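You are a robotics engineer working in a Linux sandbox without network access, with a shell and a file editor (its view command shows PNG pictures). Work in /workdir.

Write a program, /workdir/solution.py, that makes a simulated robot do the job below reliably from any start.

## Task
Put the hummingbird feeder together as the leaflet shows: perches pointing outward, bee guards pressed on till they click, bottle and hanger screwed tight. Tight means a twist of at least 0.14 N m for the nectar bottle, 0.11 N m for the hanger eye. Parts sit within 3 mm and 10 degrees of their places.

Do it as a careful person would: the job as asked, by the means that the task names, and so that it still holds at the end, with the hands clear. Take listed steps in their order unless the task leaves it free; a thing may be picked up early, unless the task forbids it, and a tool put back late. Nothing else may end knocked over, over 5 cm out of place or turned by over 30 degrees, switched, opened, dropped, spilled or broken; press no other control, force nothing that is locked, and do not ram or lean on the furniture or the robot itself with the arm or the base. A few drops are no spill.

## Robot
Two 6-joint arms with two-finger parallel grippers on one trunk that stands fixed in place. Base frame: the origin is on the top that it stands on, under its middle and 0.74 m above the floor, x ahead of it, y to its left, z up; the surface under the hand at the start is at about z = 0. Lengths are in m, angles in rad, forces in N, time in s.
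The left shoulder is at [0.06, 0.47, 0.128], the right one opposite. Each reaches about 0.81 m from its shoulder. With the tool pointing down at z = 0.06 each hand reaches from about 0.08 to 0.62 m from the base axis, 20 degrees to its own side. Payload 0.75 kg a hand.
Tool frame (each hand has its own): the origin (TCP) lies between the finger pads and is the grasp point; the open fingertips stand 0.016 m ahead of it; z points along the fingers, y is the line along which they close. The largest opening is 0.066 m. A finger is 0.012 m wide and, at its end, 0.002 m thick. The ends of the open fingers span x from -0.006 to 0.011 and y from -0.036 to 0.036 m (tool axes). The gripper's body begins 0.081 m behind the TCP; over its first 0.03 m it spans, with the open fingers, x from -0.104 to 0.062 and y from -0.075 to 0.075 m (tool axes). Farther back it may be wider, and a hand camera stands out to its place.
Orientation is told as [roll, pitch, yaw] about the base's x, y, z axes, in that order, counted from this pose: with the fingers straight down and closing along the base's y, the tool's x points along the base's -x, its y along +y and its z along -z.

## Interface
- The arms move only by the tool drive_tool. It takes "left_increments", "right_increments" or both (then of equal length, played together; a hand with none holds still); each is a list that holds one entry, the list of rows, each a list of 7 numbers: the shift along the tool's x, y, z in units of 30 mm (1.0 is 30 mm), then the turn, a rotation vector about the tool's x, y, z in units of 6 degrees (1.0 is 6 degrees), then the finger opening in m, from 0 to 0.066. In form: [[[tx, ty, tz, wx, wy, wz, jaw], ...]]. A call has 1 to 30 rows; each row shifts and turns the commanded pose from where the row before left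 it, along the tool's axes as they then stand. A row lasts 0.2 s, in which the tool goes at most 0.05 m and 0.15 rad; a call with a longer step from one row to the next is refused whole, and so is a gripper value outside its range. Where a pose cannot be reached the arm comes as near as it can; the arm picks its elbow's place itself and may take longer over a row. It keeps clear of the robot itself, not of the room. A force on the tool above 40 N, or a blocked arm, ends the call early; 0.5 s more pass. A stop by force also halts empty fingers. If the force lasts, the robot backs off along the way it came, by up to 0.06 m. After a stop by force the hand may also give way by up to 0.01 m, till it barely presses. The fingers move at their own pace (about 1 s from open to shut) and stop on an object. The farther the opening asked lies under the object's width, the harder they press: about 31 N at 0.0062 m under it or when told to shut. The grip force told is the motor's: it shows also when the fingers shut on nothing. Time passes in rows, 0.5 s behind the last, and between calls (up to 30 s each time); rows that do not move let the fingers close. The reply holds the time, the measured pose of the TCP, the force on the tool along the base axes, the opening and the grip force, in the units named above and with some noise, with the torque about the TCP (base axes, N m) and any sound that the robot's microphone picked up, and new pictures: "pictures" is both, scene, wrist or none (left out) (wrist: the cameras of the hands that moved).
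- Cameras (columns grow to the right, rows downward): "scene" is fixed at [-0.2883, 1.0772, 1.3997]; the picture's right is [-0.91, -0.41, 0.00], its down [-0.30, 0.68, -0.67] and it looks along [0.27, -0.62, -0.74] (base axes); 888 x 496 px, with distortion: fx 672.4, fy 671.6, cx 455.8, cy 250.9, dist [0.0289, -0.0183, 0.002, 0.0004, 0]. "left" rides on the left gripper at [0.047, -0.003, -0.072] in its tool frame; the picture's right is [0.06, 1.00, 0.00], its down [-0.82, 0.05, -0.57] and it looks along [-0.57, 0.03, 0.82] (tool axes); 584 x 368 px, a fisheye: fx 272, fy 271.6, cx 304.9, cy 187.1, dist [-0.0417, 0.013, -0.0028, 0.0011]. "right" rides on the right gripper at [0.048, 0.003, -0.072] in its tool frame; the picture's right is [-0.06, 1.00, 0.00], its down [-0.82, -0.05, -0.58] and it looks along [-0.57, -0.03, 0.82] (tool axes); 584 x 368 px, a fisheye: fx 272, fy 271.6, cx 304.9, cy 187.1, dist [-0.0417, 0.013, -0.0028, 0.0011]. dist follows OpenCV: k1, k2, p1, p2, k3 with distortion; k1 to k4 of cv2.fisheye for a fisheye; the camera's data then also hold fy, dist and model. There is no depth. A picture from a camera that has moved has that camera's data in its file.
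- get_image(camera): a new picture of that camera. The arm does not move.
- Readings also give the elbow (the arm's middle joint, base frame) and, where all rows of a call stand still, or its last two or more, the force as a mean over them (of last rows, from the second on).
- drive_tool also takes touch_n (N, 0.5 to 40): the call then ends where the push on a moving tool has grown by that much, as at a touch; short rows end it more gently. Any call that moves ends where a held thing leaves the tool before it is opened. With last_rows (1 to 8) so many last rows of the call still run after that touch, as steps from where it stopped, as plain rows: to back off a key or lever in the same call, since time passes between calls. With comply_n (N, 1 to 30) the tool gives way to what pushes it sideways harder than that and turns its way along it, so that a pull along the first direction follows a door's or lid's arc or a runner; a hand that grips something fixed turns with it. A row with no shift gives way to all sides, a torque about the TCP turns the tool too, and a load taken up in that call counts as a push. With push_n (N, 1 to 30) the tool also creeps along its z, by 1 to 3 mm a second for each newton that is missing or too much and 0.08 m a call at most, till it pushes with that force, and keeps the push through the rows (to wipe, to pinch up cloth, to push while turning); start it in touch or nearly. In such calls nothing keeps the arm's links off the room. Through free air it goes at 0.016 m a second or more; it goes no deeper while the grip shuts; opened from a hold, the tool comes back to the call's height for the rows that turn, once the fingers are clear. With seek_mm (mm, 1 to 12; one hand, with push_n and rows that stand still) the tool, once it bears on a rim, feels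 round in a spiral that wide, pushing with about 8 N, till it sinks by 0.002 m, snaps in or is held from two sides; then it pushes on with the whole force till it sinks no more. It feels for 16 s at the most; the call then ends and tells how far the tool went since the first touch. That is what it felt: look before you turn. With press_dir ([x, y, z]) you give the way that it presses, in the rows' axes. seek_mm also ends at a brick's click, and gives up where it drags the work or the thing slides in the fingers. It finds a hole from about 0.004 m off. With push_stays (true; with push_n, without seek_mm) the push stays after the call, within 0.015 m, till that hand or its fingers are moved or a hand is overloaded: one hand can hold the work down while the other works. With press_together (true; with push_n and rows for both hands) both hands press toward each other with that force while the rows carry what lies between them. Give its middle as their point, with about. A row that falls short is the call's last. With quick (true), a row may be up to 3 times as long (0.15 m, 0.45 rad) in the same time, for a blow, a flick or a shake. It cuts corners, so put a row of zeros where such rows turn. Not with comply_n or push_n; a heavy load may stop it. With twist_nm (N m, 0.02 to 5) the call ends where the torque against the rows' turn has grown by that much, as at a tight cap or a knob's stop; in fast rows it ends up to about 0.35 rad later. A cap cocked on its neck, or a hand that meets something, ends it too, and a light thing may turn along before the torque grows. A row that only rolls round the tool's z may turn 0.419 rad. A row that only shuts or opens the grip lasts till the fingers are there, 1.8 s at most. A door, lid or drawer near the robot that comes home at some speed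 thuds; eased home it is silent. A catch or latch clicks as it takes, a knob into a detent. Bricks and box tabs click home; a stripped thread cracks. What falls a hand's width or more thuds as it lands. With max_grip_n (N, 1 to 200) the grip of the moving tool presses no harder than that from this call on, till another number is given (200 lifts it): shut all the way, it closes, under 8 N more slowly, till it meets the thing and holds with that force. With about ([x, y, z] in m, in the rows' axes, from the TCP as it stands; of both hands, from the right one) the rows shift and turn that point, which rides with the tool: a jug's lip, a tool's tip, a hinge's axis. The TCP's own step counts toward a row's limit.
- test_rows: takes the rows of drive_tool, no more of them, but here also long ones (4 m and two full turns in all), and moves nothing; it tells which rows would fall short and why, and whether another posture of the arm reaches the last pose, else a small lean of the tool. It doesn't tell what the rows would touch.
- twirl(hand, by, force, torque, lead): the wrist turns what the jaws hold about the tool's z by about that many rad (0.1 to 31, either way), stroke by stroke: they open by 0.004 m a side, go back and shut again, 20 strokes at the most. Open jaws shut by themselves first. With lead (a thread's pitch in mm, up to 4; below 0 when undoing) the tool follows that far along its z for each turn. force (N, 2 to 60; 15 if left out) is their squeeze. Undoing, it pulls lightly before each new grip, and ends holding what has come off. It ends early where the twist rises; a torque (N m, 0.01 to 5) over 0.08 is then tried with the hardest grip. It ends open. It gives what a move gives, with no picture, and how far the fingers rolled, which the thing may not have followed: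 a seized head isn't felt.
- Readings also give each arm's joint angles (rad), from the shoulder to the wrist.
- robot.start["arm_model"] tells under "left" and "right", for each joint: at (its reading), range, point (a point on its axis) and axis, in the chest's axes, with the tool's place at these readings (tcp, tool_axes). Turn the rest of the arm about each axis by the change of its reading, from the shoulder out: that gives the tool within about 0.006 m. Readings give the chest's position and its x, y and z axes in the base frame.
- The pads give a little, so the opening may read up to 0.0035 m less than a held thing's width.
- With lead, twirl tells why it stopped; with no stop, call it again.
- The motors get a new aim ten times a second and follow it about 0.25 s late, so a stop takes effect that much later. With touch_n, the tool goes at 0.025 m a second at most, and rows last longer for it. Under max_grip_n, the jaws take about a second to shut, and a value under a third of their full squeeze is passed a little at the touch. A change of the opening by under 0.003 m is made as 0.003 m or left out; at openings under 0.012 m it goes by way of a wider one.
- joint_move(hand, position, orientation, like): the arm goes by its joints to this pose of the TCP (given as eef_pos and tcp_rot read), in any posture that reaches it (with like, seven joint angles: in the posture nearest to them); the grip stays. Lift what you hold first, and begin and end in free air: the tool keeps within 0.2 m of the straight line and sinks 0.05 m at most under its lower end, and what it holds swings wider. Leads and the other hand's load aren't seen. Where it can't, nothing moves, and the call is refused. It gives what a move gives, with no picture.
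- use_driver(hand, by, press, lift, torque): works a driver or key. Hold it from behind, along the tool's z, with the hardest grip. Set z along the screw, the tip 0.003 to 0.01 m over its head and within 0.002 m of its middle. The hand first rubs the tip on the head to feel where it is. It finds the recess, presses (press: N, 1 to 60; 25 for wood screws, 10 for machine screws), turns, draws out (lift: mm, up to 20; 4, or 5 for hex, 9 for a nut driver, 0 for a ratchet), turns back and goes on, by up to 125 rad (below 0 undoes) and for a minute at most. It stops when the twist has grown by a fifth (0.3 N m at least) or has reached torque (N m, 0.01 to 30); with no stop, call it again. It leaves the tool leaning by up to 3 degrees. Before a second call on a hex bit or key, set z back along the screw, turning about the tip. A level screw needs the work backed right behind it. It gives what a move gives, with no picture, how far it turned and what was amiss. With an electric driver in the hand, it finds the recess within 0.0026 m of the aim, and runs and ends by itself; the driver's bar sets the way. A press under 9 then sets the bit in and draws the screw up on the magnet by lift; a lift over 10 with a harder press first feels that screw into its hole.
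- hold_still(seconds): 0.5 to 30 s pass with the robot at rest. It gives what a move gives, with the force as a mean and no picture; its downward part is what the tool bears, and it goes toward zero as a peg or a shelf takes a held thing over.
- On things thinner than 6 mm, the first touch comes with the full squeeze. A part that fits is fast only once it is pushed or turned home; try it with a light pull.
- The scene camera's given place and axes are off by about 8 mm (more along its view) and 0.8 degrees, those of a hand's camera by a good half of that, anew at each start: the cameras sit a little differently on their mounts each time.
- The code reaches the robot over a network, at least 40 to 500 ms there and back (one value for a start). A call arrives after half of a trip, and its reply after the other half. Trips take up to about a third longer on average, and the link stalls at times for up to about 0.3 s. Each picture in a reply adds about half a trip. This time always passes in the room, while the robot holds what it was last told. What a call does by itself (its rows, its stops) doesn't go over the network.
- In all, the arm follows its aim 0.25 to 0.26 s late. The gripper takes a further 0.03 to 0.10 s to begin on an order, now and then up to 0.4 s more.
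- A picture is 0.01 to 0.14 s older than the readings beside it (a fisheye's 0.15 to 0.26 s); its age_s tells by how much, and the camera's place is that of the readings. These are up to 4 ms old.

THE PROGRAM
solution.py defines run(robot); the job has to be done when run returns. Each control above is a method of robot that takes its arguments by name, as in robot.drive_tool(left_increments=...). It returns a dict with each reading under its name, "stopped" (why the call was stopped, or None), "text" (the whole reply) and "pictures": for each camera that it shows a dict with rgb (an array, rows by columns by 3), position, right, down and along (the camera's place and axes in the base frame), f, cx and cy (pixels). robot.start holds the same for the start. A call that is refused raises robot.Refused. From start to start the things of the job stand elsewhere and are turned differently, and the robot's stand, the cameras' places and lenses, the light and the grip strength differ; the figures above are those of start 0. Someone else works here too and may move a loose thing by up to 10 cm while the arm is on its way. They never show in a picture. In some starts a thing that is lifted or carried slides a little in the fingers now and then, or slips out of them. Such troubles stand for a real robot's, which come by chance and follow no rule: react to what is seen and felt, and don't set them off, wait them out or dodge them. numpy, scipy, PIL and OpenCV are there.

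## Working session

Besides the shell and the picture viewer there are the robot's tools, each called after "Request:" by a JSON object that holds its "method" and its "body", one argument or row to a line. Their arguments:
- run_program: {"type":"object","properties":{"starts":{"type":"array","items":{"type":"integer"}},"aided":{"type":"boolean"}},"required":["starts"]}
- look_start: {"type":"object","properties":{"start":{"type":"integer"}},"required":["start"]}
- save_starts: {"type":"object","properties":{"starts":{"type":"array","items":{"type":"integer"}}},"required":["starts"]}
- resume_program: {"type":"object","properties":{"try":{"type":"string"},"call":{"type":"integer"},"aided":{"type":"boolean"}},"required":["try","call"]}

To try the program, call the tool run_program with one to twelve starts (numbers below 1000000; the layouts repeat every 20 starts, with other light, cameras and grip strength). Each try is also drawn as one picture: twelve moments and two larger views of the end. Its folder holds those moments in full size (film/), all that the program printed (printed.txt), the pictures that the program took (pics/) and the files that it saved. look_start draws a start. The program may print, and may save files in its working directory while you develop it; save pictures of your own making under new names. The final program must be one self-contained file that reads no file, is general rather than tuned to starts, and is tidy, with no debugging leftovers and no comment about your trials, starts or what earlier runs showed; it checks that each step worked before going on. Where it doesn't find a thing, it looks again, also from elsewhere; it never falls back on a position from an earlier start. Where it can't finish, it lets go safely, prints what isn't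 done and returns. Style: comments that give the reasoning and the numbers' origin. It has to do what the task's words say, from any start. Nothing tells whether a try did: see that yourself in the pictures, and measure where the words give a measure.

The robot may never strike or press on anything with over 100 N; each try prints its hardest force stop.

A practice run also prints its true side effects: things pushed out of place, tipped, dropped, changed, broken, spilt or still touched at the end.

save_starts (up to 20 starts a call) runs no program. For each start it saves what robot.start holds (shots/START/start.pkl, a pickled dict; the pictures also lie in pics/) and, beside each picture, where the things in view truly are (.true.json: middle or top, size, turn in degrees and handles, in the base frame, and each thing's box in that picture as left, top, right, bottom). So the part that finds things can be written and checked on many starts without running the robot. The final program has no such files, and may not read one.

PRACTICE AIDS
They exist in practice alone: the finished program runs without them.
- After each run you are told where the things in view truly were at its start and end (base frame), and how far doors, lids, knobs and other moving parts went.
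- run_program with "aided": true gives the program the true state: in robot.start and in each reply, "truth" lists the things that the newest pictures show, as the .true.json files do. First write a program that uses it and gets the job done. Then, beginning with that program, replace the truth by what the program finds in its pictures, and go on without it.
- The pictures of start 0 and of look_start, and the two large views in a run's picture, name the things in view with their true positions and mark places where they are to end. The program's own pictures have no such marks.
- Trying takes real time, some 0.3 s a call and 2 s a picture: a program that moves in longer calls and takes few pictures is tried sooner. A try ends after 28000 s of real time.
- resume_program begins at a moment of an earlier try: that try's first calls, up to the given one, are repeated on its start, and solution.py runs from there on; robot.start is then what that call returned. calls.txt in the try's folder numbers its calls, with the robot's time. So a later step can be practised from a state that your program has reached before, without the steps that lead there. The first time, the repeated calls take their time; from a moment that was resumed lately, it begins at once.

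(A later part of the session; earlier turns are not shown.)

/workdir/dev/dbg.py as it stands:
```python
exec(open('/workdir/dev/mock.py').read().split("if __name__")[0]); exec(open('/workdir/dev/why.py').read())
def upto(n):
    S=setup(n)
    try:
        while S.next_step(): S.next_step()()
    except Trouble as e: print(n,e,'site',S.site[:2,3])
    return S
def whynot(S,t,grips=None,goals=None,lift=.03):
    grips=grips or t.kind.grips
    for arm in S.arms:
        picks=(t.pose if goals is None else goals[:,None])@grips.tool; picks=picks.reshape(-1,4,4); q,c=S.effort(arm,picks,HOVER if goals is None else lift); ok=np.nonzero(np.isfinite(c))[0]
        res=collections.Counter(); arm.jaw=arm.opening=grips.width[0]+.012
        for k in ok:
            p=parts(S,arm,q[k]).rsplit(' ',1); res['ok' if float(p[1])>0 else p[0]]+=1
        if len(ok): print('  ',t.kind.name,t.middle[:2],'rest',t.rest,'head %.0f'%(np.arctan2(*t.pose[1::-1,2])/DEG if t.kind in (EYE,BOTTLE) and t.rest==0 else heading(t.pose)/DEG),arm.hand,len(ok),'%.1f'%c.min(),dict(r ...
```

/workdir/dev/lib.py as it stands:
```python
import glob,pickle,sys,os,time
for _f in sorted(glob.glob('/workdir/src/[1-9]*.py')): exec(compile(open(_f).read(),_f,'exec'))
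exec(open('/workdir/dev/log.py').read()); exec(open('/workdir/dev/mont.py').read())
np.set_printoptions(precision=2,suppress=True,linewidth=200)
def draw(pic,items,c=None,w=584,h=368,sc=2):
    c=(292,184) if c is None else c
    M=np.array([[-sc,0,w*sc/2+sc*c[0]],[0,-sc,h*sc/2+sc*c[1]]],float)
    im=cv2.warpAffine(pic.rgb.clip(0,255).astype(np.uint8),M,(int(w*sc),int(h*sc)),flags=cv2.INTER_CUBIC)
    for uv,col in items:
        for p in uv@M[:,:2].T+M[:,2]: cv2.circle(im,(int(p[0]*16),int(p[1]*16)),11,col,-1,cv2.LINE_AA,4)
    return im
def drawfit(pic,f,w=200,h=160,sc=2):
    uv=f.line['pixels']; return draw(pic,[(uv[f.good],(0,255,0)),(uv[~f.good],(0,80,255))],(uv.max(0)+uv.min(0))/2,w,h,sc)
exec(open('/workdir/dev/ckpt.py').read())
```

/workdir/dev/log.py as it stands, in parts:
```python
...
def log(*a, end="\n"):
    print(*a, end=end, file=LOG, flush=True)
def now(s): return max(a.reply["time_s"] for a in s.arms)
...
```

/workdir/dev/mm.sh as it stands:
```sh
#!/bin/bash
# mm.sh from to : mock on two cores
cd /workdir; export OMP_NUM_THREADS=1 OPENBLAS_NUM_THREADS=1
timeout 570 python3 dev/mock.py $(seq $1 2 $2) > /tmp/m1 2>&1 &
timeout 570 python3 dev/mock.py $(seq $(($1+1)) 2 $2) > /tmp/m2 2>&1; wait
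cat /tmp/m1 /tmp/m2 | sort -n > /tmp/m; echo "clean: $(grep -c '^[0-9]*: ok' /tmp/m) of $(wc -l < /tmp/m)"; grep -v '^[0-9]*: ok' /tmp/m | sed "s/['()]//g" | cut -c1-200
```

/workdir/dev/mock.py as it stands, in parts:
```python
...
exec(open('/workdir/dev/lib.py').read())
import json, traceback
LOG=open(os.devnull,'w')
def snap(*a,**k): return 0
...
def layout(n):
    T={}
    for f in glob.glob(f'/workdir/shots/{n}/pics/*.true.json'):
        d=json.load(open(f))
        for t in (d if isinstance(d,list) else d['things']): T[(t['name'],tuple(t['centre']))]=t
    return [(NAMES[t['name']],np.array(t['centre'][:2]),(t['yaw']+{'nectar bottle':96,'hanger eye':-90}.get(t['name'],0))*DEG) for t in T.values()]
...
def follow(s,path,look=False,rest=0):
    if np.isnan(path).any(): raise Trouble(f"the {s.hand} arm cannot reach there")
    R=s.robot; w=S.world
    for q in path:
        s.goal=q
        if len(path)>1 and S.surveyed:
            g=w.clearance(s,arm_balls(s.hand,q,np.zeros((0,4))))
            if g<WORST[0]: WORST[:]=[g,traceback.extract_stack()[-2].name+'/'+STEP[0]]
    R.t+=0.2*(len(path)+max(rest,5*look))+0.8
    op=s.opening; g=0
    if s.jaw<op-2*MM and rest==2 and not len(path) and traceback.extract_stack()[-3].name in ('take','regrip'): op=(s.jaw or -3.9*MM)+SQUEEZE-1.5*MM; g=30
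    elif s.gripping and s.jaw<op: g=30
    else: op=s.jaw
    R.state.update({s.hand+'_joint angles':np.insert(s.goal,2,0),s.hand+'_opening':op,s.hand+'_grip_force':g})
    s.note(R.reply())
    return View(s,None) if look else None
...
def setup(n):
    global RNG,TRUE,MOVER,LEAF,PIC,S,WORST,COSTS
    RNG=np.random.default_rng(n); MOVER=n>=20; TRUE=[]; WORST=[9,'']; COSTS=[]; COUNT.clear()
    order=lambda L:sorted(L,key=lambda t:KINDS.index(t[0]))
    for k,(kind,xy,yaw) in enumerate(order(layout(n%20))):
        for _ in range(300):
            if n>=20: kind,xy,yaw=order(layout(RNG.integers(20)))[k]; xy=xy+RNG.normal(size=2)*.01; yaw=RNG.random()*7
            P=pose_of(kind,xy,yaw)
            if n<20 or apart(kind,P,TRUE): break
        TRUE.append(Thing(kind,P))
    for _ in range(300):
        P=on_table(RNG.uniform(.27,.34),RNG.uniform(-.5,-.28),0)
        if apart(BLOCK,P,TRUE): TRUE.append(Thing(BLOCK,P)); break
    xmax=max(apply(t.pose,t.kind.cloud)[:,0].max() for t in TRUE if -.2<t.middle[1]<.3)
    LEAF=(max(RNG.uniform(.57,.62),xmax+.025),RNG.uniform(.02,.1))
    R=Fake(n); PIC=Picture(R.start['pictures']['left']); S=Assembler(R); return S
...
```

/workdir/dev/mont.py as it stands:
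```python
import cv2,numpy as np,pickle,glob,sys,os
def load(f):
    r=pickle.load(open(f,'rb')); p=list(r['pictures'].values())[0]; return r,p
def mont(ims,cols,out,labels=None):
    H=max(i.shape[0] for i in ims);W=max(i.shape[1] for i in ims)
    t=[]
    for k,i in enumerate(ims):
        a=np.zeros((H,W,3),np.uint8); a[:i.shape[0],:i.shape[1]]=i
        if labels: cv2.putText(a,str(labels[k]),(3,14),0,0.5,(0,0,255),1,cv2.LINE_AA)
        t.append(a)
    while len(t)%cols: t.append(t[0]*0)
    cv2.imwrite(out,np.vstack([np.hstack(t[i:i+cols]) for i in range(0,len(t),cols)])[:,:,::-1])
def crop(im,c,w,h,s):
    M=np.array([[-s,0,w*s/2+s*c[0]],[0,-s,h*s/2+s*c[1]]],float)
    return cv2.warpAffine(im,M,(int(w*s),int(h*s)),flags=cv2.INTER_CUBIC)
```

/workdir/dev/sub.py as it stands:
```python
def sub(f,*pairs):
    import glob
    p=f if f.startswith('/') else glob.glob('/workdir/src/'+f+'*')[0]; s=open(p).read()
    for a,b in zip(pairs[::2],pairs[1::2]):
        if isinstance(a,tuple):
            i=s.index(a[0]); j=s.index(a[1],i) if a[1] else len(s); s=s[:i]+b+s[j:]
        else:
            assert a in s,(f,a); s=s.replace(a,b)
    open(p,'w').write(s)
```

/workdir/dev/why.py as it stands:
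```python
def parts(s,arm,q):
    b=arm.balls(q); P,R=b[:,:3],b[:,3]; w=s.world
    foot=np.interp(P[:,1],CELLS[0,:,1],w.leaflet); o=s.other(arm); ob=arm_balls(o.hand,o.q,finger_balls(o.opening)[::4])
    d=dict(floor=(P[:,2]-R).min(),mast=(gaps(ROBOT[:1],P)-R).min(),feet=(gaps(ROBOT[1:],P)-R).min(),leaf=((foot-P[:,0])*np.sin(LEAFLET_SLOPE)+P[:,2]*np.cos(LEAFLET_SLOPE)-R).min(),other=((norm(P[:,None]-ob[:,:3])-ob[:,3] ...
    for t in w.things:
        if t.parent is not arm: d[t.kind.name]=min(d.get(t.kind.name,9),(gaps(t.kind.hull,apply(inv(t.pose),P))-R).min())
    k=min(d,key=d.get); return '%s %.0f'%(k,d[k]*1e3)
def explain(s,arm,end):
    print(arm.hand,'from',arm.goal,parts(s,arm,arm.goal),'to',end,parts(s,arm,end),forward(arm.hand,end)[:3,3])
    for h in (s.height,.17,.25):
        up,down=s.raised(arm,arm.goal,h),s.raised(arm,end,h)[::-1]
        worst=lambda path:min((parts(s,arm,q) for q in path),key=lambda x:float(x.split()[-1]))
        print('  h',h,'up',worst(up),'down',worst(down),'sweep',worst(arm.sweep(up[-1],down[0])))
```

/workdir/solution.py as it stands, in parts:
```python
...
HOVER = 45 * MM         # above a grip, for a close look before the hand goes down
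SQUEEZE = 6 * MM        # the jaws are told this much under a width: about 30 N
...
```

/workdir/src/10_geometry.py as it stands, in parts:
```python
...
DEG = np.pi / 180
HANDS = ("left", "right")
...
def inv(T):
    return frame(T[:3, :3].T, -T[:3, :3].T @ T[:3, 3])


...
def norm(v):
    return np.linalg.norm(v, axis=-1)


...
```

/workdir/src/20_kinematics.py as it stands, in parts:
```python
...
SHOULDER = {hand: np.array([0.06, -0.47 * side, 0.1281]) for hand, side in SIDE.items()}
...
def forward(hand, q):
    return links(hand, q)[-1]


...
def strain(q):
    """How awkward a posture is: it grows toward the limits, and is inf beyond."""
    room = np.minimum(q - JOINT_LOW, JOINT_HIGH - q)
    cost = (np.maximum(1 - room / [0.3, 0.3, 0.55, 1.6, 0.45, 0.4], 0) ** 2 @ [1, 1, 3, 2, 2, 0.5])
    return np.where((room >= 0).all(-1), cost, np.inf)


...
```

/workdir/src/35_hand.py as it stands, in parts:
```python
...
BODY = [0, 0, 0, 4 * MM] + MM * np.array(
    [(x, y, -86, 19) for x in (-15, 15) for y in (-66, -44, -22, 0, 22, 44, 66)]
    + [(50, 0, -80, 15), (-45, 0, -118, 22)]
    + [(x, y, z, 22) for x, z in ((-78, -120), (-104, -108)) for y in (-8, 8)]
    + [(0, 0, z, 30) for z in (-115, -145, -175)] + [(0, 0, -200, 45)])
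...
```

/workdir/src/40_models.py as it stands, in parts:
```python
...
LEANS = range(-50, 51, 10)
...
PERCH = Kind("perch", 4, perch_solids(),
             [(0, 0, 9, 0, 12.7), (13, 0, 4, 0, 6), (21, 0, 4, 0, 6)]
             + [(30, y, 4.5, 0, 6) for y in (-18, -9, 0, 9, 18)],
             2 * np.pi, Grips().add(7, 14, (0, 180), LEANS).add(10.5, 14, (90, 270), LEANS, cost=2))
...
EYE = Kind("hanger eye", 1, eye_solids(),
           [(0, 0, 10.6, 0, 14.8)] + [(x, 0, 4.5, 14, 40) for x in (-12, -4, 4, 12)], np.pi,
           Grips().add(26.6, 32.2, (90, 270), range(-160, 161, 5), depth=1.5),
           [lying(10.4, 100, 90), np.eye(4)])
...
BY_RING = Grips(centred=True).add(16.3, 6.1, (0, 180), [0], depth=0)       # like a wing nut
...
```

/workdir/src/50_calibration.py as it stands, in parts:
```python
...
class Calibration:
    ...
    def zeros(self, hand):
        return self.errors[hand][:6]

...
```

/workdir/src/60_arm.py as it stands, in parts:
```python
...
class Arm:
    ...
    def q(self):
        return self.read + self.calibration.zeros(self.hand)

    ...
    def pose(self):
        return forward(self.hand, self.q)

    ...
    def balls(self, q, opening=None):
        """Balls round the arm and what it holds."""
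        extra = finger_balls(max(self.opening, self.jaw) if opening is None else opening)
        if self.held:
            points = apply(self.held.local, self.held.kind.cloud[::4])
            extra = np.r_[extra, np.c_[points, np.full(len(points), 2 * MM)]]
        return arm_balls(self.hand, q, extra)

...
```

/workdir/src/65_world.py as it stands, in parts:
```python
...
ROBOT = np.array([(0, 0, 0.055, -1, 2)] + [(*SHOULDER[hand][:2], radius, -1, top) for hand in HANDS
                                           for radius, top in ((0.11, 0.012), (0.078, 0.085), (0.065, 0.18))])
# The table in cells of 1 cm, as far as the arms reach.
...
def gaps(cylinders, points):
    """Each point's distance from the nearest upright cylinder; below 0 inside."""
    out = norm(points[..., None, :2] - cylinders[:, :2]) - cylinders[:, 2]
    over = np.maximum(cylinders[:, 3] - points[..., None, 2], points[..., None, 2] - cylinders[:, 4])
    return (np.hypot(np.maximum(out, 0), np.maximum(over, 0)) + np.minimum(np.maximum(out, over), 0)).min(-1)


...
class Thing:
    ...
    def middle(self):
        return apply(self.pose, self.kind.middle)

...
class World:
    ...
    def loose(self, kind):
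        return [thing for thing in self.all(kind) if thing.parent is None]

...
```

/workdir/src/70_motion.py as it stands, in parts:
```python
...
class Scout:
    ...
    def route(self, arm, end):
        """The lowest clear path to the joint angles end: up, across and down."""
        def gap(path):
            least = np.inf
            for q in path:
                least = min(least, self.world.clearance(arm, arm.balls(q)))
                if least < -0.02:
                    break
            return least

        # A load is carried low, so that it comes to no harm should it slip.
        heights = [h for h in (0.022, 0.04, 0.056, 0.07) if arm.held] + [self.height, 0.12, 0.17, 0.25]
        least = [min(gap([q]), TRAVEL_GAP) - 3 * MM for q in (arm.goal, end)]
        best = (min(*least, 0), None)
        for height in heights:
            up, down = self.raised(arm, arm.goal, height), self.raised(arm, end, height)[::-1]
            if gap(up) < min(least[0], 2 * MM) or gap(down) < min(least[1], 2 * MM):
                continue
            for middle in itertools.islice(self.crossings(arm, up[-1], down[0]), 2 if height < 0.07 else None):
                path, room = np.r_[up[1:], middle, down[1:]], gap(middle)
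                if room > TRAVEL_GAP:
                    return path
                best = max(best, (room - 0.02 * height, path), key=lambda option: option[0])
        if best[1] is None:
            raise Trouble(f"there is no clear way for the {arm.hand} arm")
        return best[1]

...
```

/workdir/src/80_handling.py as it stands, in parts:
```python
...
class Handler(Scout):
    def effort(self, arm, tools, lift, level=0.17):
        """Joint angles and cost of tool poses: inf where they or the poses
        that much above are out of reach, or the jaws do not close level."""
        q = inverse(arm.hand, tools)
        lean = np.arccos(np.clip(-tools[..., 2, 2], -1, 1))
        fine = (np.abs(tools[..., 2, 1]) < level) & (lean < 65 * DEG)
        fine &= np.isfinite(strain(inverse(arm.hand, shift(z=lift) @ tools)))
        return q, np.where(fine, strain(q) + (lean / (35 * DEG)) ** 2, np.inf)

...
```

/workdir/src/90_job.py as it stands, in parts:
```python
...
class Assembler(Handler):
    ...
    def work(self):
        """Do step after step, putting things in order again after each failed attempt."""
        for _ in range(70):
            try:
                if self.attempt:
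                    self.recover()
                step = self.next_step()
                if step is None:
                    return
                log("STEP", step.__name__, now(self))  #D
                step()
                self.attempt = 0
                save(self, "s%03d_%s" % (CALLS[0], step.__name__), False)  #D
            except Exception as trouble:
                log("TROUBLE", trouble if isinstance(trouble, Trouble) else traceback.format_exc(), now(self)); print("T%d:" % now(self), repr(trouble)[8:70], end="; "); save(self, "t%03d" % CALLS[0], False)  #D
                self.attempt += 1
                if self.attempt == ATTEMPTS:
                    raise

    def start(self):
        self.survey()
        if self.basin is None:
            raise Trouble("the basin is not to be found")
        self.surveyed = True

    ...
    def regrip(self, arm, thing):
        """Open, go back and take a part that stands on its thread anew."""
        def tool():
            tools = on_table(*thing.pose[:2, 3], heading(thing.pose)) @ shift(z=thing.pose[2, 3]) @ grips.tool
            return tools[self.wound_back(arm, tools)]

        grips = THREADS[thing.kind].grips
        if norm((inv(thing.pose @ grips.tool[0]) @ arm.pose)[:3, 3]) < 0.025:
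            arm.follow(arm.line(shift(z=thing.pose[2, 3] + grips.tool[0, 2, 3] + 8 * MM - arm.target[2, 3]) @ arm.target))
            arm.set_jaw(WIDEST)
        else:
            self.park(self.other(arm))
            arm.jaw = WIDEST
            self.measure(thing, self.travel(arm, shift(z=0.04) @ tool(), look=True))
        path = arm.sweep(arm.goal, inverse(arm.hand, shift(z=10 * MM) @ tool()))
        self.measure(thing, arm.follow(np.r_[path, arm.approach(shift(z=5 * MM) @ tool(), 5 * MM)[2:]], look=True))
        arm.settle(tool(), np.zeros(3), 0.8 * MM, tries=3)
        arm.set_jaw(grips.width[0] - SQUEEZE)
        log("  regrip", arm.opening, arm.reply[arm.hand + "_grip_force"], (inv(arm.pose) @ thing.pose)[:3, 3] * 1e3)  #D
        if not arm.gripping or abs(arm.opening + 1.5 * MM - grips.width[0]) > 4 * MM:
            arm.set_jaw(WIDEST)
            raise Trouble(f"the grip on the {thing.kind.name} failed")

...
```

```bash
cd /workdir; python3 - <<'E'
exec(open('/workdir/dev/dbg.py').read())
for n,k in ((7,PERCH),(23,EYE),(28,EYE),(37,EYE)):
    S=upto(n); t=S.world.loose(k)[0]; print('  at',t.middle[:2],'head %.0f'%(np.arctan2(*t.pose[1::-1,2])/DEG),S.world.leaflet.min()); whynot(S,t)
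for n in range(20): print(n,[ (k.name[-5:],*xy.round(2)) for k,xy,y in layout(n) if min(norm(xy-SHOULDER[h][:2]) for h in HANDS)>0.6 or min(norm(xy-SHOULDER[h][:2]) for h in HANDS)<0.17].__repr__().replace('np.float64',''),end=' ')
E
python3 - <<'E'
import pickle
d=pickle.load(open('/workdir/shots/0/start.pkl','rb'))
print([j['range'] for j in d['arm_model']['right']['joints']] if 'joints' in d['arm_model']['right'] else d['arm_model']['right'])
E
```

```text
7 the perch cannot be got at site [ 0.21 -0.01]
  at [0.19 0.44] head 0 0.6087842845122596
   perch [0.19 0.44] rest 0 head 30 left 16 2.2 {'feet': 12, 'floor': 2, 'perch': 2}
23 no way to take the hanger eye site [ 0.21 -0.01]
  at [ 0.56 -0.08] head 66 0.5811281564716773
   hanger eye [ 0.56 -0.08] rest 0 head 66 right 18 0.6 {'leaf': 14, 'floor': 4}
28 no way to take the hanger eye site [ 0.21 -0.01]
  at [ 0.56 -0.01] head 85 0.5889908787522579
   hanger eye [ 0.56 -0.01] rest 0 head 85 right 9 2.9 {'leaf': 6, 'floor': 3}
37 the hanger eye cannot be got at site [ 0.21 -0.01]
  at [ 0.6 -0.2] head -44 0.5710262018982513
   hanger eye [ 0.6 -0.2] rest 0 head -44 right 18 1.5 {'leaf': 16, 'floor': 2}
0 [('perch', (0.53), (0.04)), ('r eye', (0.12), (-0.33))] 1 [('perch', (0.22), (0.42))] 2 [('lower', (0.11), (0.32)), ('perch', (0.56), (0.0))] 3 [('lower', (0.16), (0.35))] 4 [] 5 [(' moat', (0.51), (-0.04))] 6 [('lower', (0.46), (-0.01)), ('lower', (0.21), (0.43))] 7 [('perch', (0.19), (0.44)), (' moat', (0.52), (0.03))] 8 [('lower', (0.22), (0.41)), ('r eye', (0.61), (-0.21))] 9 [('perch', (0.08), (0.3))] 10 [] 11 [('r eye', (0.52), (0.06))] 12 [('perch', (0.21), (0.46))] 13 [('perch', (0.21), (0.44))] 14 [('perch', (0.47), (0.01))] 15 [('perch', (0.5), (0.05))] 16 [('lower', (0.12), (0.32)), ('guard', (0.16), (-0.35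))] 17 [(' moat', (0.16), (-0.34))] 18 [('perch', (0.19), (0.43))] 19 [] {'at': [0.85469, -0.04451, 0.0, 1.42157, 0.00192, 1.78687, 0.85155], 'range': [[-3.05433, 3.05433], [-1.81514, 1.22173], [0.0, 0.0], [0.03491, 3.10669], [-3.05433, 3.05433], [-1.8326, 2.19911], [-3.05433, 3.05433]], 'point': [[0.06, -0.47, -0.048], [0.06, -0.47, 0.0], [0.06, -0.47, 0.0], [0.0903, -0.4352, 0.3024], [0.2191, -0.2871, 0.3409], [0.2835, -0.2131, 0.3601], [0.2818, -0.2147, 0.2554]], 'axis': [[0.0, 0.0, 1.0], [-0.7544, 0.6564, 0.0], [0.0, 0.0, 0.0], [-0.7544, 0.6564, 0.0], [0.6441, 0.7403, 0.1925], [-0.7546, 0.6561, 0.0019], [-0.0162, -0.0156, -0.9997]], 'slides': [False, False, False, False, False, False, False], 'tcp': [0.2804, -0.2162, 0.1604], 'tool_axes': [[-0.9999, -0.0028, 0.0154], [-0.003, 0.9999, -0.0156], [-0.0154, -0.0156, -0.9998]]}
```

```bash
cd /workdir; python3 - <<'E'
exec(open('/workdir/dev/dbg.py').read())
S=upto(7); t=S.world.loose(PERCH)[0]; arm=S.arms[0]; g=PERCH.grips
picks=t.pose@g.tool; q,c=S.effort(arm,picks,HOVER); arm.jaw=arm.opening=.026
for k in range(len(c)):
    if np.isfinite(c[k]):
        b=arm.balls(q[k]); G=[(gaps(ROBOT[i:i+1],b[:,:3])-b[:,3]) for i in (1,2,3)]
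        print((0,180,90,270)[k//11],LEANS[k%11],'%.1f'%c[k],q[k],parts(S,arm,q[k]),['%.0f@%d'%(x.min()*1e3,x.argmin()) for x in G])
E
python3 - <<'E'
import cv2
im=cv2.imread('/workdir/shots/7/pics/000_scene.png') if 0 else None
import glob; f=glob.glob('/workdir/shots/7/pics/*scene.png')[0]; im=cv2.imread(f)[300:496,300:600]; cv2.imwrite('/workdir/pics/a.png',cv2.resize(im,None,fx=3,fy=3,interpolation=cv2.INTER_CUBIC))
E
```

```text
7 the perch cannot be got at site [ 0.21 -0.01]
0 10 3.0 [ 0.08 -0.39  2.74  0.12  0.93  0.52] feet -2 ['-2@28', '5@13', '7@13']
0 20 2.5 [-0.03 -0.23  2.66  0.19  1.03  0.37] feet -2 ['-2@24', '16@13', '24@13']
0 30 2.2 [-0.1  -0.08  2.58  0.23  1.13  0.27] feet -2 ['-2@24', '28@40', '40@13']
0 40 2.2 [-0.15  0.08  2.5   0.25  1.23  0.2 ] feet -2 ['-2@24', '30@24', '43@24']
0 50 2.5 [-0.19  0.23  2.43  0.26  1.34  0.16] floor -23 ['-2@24', '30@24', '43@24']
180 -40 2.8 [-0.15  0.05  2.52  0.25  1.24 -2.93] feet -2 ['-2@58', '29@74', '23@18']
180 -30 2.6 [-0.09 -0.1   2.6   0.23  1.14 -2.86] feet -2 ['-2@58', '21@82', '5@18']
180 -20 2.7 [-0.01 -0.26  2.68  0.2   1.04 -2.76] feet -7 ['-2@58', '11@82', '-7@18']
90 -40 2.7 [ 0.68  0.04  2.51 -0.25  1.26  2.93] perch -2 ['-1@25', '29@37', '23@19']
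90 -30 2.6 [ 0.62 -0.12  2.59 -0.23  1.16  2.86] feet -2 ['-2@25', '21@49', '5@19']
90 -20 2.7 [ 0.54 -0.27  2.67 -0.19  1.06  2.76] feet -8 ['-2@25', '11@49', '-8@19']
270 10 2.9 [ 0.45 -0.4   2.74 -0.12  0.95 -0.52] feet -2 ['-2@59', '8@7', '8@7']
270 20 2.4 [ 0.56 -0.24  2.66 -0.19  1.05 -0.37] feet -2 ['-2@59', '18@7', '25@7']
270 30 2.2 [ 0.63 -0.09  2.58 -0.22  1.15 -0.27] feet -2 ['-2@59', '28@75', '41@7']
270 40 2.2 [ 0.68  0.07  2.5  -0.24  1.25 -0.21] perch -2 ['-1@59', '30@59', '43@59']
270 50 2.5 [ 0.72  0.22  2.42 -0.26  1.35 -0.16] floor -20 ['-0@59', '30@59', '43@59']
```

```bash
cd /workdir; python3 - <<'E'
exec(open('/workdir/dev/lib.py').read())
ims=[]
for n in (7,):
    d=pickle.load(open(f'/workdir/shots/{n}/start.pkl','rb'))['pictures']['scene']
    R=np.array([d['right'],d['down'],d['along']]); K=np.array([[d['f'],0,d['cx']],[0,d['fy'],d['cy']],[0,0,1]])
    def pr(P): return cv2.projectPoints((P-d['position'])@R.T,np.zeros(3),np.zeros(3),K,np.array(d['dist']))[0][:,0]
    c=pr(np.array([[.08,.47,.02]]))[0]; sc=5; o=c-[90,70]
    im=cv2.warpAffine(d['rgb'],np.array([[sc,0,-sc*o[0]],[0,sc,-sc*o[1]]]),(900,650),flags=cv2.INTER_CUBIC)
    im=(255*(im/255.)**0.6).astype(np.uint8)
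    a=np.arange(0,6.3,.1)
    for r,z,col in ((.11,.012,(255,0,0)),(.078,.085,(0,255,0))):
        for p in (pr(np.c_[.06+r*np.cos(a),.47+r*np.sin(a),0*a+z])-o)*sc: cv2.circle(im,tuple(p.astype(int).tolist()),2,col,-1)
    ims.append(im)
cv2.imwrite('/workdir/pics/a.png',np.hstack(ims)[...,::-1])
E
```

```text
(no output)
```

View /workdir/pics/a.png

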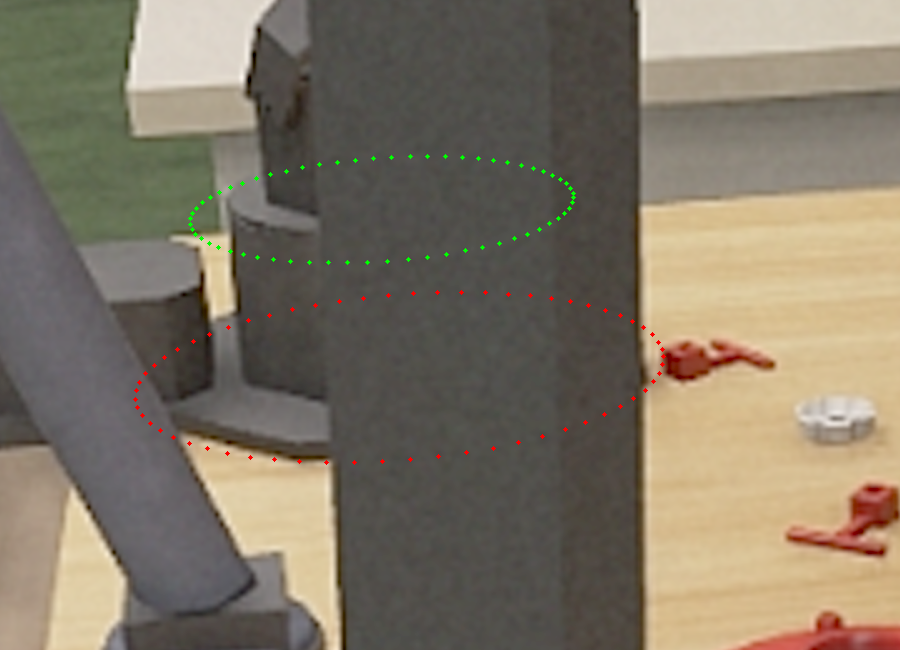

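```bash
cd /workdir; python3 - <<'E'
exec(open('/workdir/dev/lib.py').read())
ims=[]
for n in (0,):
    d=pickle.load(open(f'/workdir/shots/{n}/start.pkl','rb'))['pictures']['scene']
    R=np.array([d['right'],d['down'],d['along']]); K=np.array([[d['f'],0,d['cx']],[0,d['fy'],d['cy']],[0,0,1]])
    def pr(P): return cv2.projectPoints((P-d['position'])@R.T,np.zeros(3),np.zeros(3),K,np.array(d['dist']))[0][:,0]
    c=pr(np.array([[.04,.47,.02]]))[0]; sc=4; o=c-[90,70]
    im=cv2.warpAffine(d['rgb'],np.array([[sc,0,-sc*o[0]],[0,sc,-sc*o[1]]]),(720,520),flags=cv2.INTER_CUBIC)
    im=(255*(im/255.)**0.6).astype(np.uint8)
    a=np.arange(0,6.28,np.pi/32)
    for r,z,col in ((.11,.0,(255,0,0)),(.10,.0,(0,255,0))):
        for k,p in enumerate((pr(np.c_[.06+r*np.cos(a),.47+r*np.sin(a),0*a+z])-o)*sc): cv2.circle(im,tuple(p.astype(int).tolist()),2+3*(k==0),col,-1)
    ims.append(im)
cv2.imwrite('/workdir/pics/a.png',np.hstack(ims)[...,::-1])
E
```

```text
(no output)
```

View /workdir/pics/a.png

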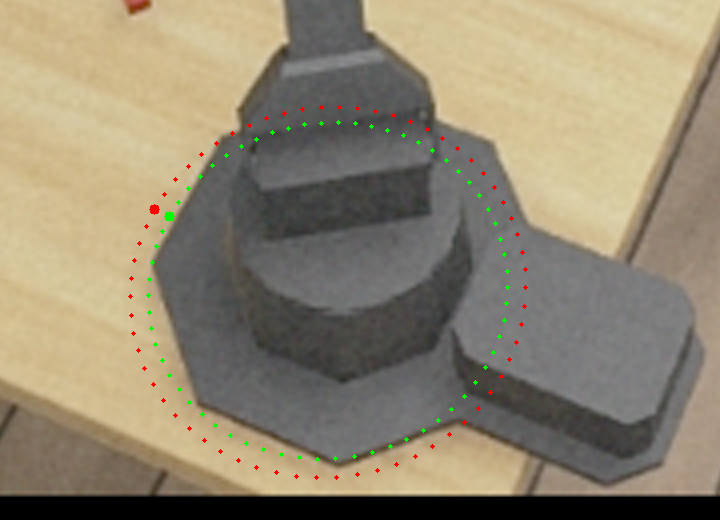

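```bash
cd /workdir; sed -i 's/((0.11, 0.012), (0.078/((0.102, 0.012), (0.078/' src/65_world.py
python3 - <<'E'
exec(open('/workdir/dev/sub.py').read())
sub('/workdir/dev/mock.py',"traceback.extract_stack()[-2].name+'/'+STEP[0]]","traceback.extract_stack()[-2].name+'/'+STEP[0]+' '+s.hand+' '+parts(S,s,q)+' '+str(q)+str(forward(s.hand,q)[:3,3])]","import json, traceback","import json, traceback\nexec(open('/workdir/dev/why.py').read())")
E
dev/mm.sh 0 59 | cut -c1-130; grep -o "^[0-9]*:.*body gap -.*" /tmp/m | sed 's/ok sim.*body gap//' | cut -c1-160
```

```text
clean: 54 of 60
22: T735: no way to take the perch; ok sim 1107 cpu 8 puts {up_basin: 2, perch: 1, eye: 1} maxcost 7 
23: T901: no way to take the hanger eye; T905: the hanger eye cannot be got at; T908: the hanger eye cannot be got at; T910: the h
28: T916: no way to take the hanger eye; T921: the hanger eye cannot be got at; T923: the hanger eye cannot be got at; T926: the h
31: T779: no way to take the perch; ok sim 1207 cpu 12 puts {up_basin: 3, perch: 1, bottle: 1, eye: 2} maxcost 18 
32: T833: the nectar bottle cannot be made out; ok sim 1202 cpu 7 puts {up_basin: 2, eye: 3} maxcost 20 
37: T917: the hanger eye cannot be got at; T919: the hanger eye cannot be got at; T922: the hanger eye cannot be got at; T928: the
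1:  -6 regrip/tighten_bottle right mast -6 [ 1.41  0.56  0.99 -0.38  1.75 -1.7 ][ 0.21 -0.01  0.17]
16:  -6 regrip/tighten_bottle right mast -6 [ 1.41  0.56  0.99 -0.38  1.75 -1.7 ][ 0.21 -0.01  0.17]
25:  -6 regrip/tighten_bottle right mast -6 [ 1.41  0.56  0.99 -0.38  1.75 -1.7 ][ 0.21 -0.01  0.17]
33:  -21 travel/add_moat right mast -21 [ 1.45  0.49  0.91 -0.35  1.77 -1.51][ 0.19 -0.    0.23]
41:  -6 regrip/tighten_bottle right mast -6 [ 1.41  0.56  0.99 -0.38  1.75 -1.7 ][ 0.21 -0.01  0.17]
43:  -6 regrip/tighten_bottle right mast -6 [ 1.41  0.56  0.99 -0.38  1.75 -1.7 ][ 0.21 -0.01  0.17]
49:  -6 regrip/tighten_bottle right mast -6 [ 1.41  0.56  0.99 -0.38  1.75 -1.7 ][ 0.21 -0.01  0.17]
54:  -6 regrip/tighten_bottle right mast -6 [ 1.41  0.56  0.99 -0.38  1.75 -1.7 ][ 0.21 -0.01  0.17]
56:  -6 regrip/tighten_bottle right mast -6 [ 1.41  0.56  0.99 -0.38  1.75 -1.7 ][ 0.21 -0.01  0.17]
```

```bash
cd /workdir; python3 - <<'E'
exec(open('/workdir/dev/sub.py').read())
sub('70','best = (min(*least, 0), None)','best = (min(least[0], 0), None)')
sub('80','''        return q, np.where(fine, strain(q) + (lean / (35 * DEG)) ** 2, np.inf)''',
'''        # The hand's big camera had better keep away from the mast.
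        cramped = np.maximum(0.14 - norm(tools[..., :2, :3] @ BODY[19, :3] + tools[..., :2, 3]), 0) / 0.04
        return q, np.where(fine, strain(q) + (lean / (35 * DEG)) ** 2 + cramped ** 2, np.inf)''')
sub('90','''        if norm((inv(thing.pose @ grips.tool[0]) @ arm.pose)[:3, 3]) < 0.025:''',
'''        if norm((inv(thing.pose @ grips.tool[0]) @ arm.pose)[:3, 3]) < 0.025 and arm.pose[2, 2] < -0.98:''')
E
python3 -c "
exec(open('/workdir/dev/lib.py').read()); print(BODY[14:]*1e3)"; dev/mm.sh 0 79 | cut -c1-130; grep -o "^[0-9]*:.*body gap -.*" /tmp/m | sed 's/ok sim.*body gap//' | cut -c1-160
```

```text
[[  50.    0.  -80.   19.]
 [ -45.    0. -118.   26.]
 [ -78.   -8. -120.   26.]
 [ -78.    8. -120.   26.]
 [-104.   -8. -108.   26.]
 [-104.    8. -108.   26.]
 [   0.    0. -115.   34.]
 [   0.    0. -145.   34.]
 [   0.    0. -175.   34.]
 [   0.    0. -200.   49.]]
clean: 73 of 80
22: T735: no way to take the perch; ok sim 1107 cpu 10 puts {up_basin: 2, perch: 1, eye: 1} maxcost 7 
23: T903: no way to take the hanger eye; T907: the hanger eye cannot be got at; T909: the hanger eye cannot be got at; T911: the h
28: T918: no way to take the hanger eye; T922: the hanger eye cannot be got at; T924: the hanger eye cannot be got at; T927: the h
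31: T779: no way to take the perch; ok sim 1208 cpu 14 puts {up_basin: 3, perch: 1, bottle: 1, eye: 2} maxcost 18 
32: T827: the nectar bottle cannot be made out; ok sim 1191 cpu 7 puts {up_basin: 2, eye: 3} maxcost 20 
37: T918: the hanger eye cannot be got at; T921: the hanger eye cannot be got at; T923: the hanger eye cannot be got at; T929: the
55: T412: there is no clear way for the left arm; ok sim 1128 cpu 16 puts {up_basin: 3, eye: 1} maxcost 7 body gap 2 settle/add_ey
```

```bash
cd /workdir; python3 - <<'E'
exec(open('/workdir/dev/sub.py').read())
sub('90','''                self.attempt += 1
''','''                TROUBLES.append(trouble)  #D
                if len(TROUBLES) > 5 or now(self) > 3000: raise  #D
                self.attempt += 1
''')
open('/workdir/dev/log.py','a').write('TROUBLES = []\n')
sub('/workdir/dev/mock.py','COUNT.clear()','COUNT.clear(); TROUBLES.clear()')
E
cat > dev/story.py <<'E'
import re,sys,glob
for d in sorted(glob.glob('/workdir/runs/%s*'%sys.argv[1])):
    out=[]
    for l in open(d+'/log.txt'):
        w=l.split()
        if l.startswith('STEP'): out.append(w[1].replace('add_','').replace('tighten_','T').replace('press_','P').replace('set_up_','')[:2])
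        elif l.startswith('TROUBLE'): out.append('[!%s]'%l[8:].strip()[-60:])
        elif 'BLOCKED' in l: out.append('x')
        elif 'SLID' in l: out.append('~')
        elif l.startswith('gone'): out.append('(gone %s)'%w[1])
        elif 'heard' in l and 'snap' not in l: out.append('{%s}'%l.split('heard:')[1].strip()[:20])
        elif l.startswith('  reached') and float(w[1])>0: out.append(w[1])
        elif l.startswith('SAVED'): t=w[-1]
    print(d.split('start')[-1],' '.join(out),t)
E
dev/build.sh dev/log.py dev/ckpt.py; python3 dev/check.py | grep -v "unused local\|unknown attrs"
```

```text
2245 solution.py
unused globals ['offline', 'run', 'time']
unused methods []
```

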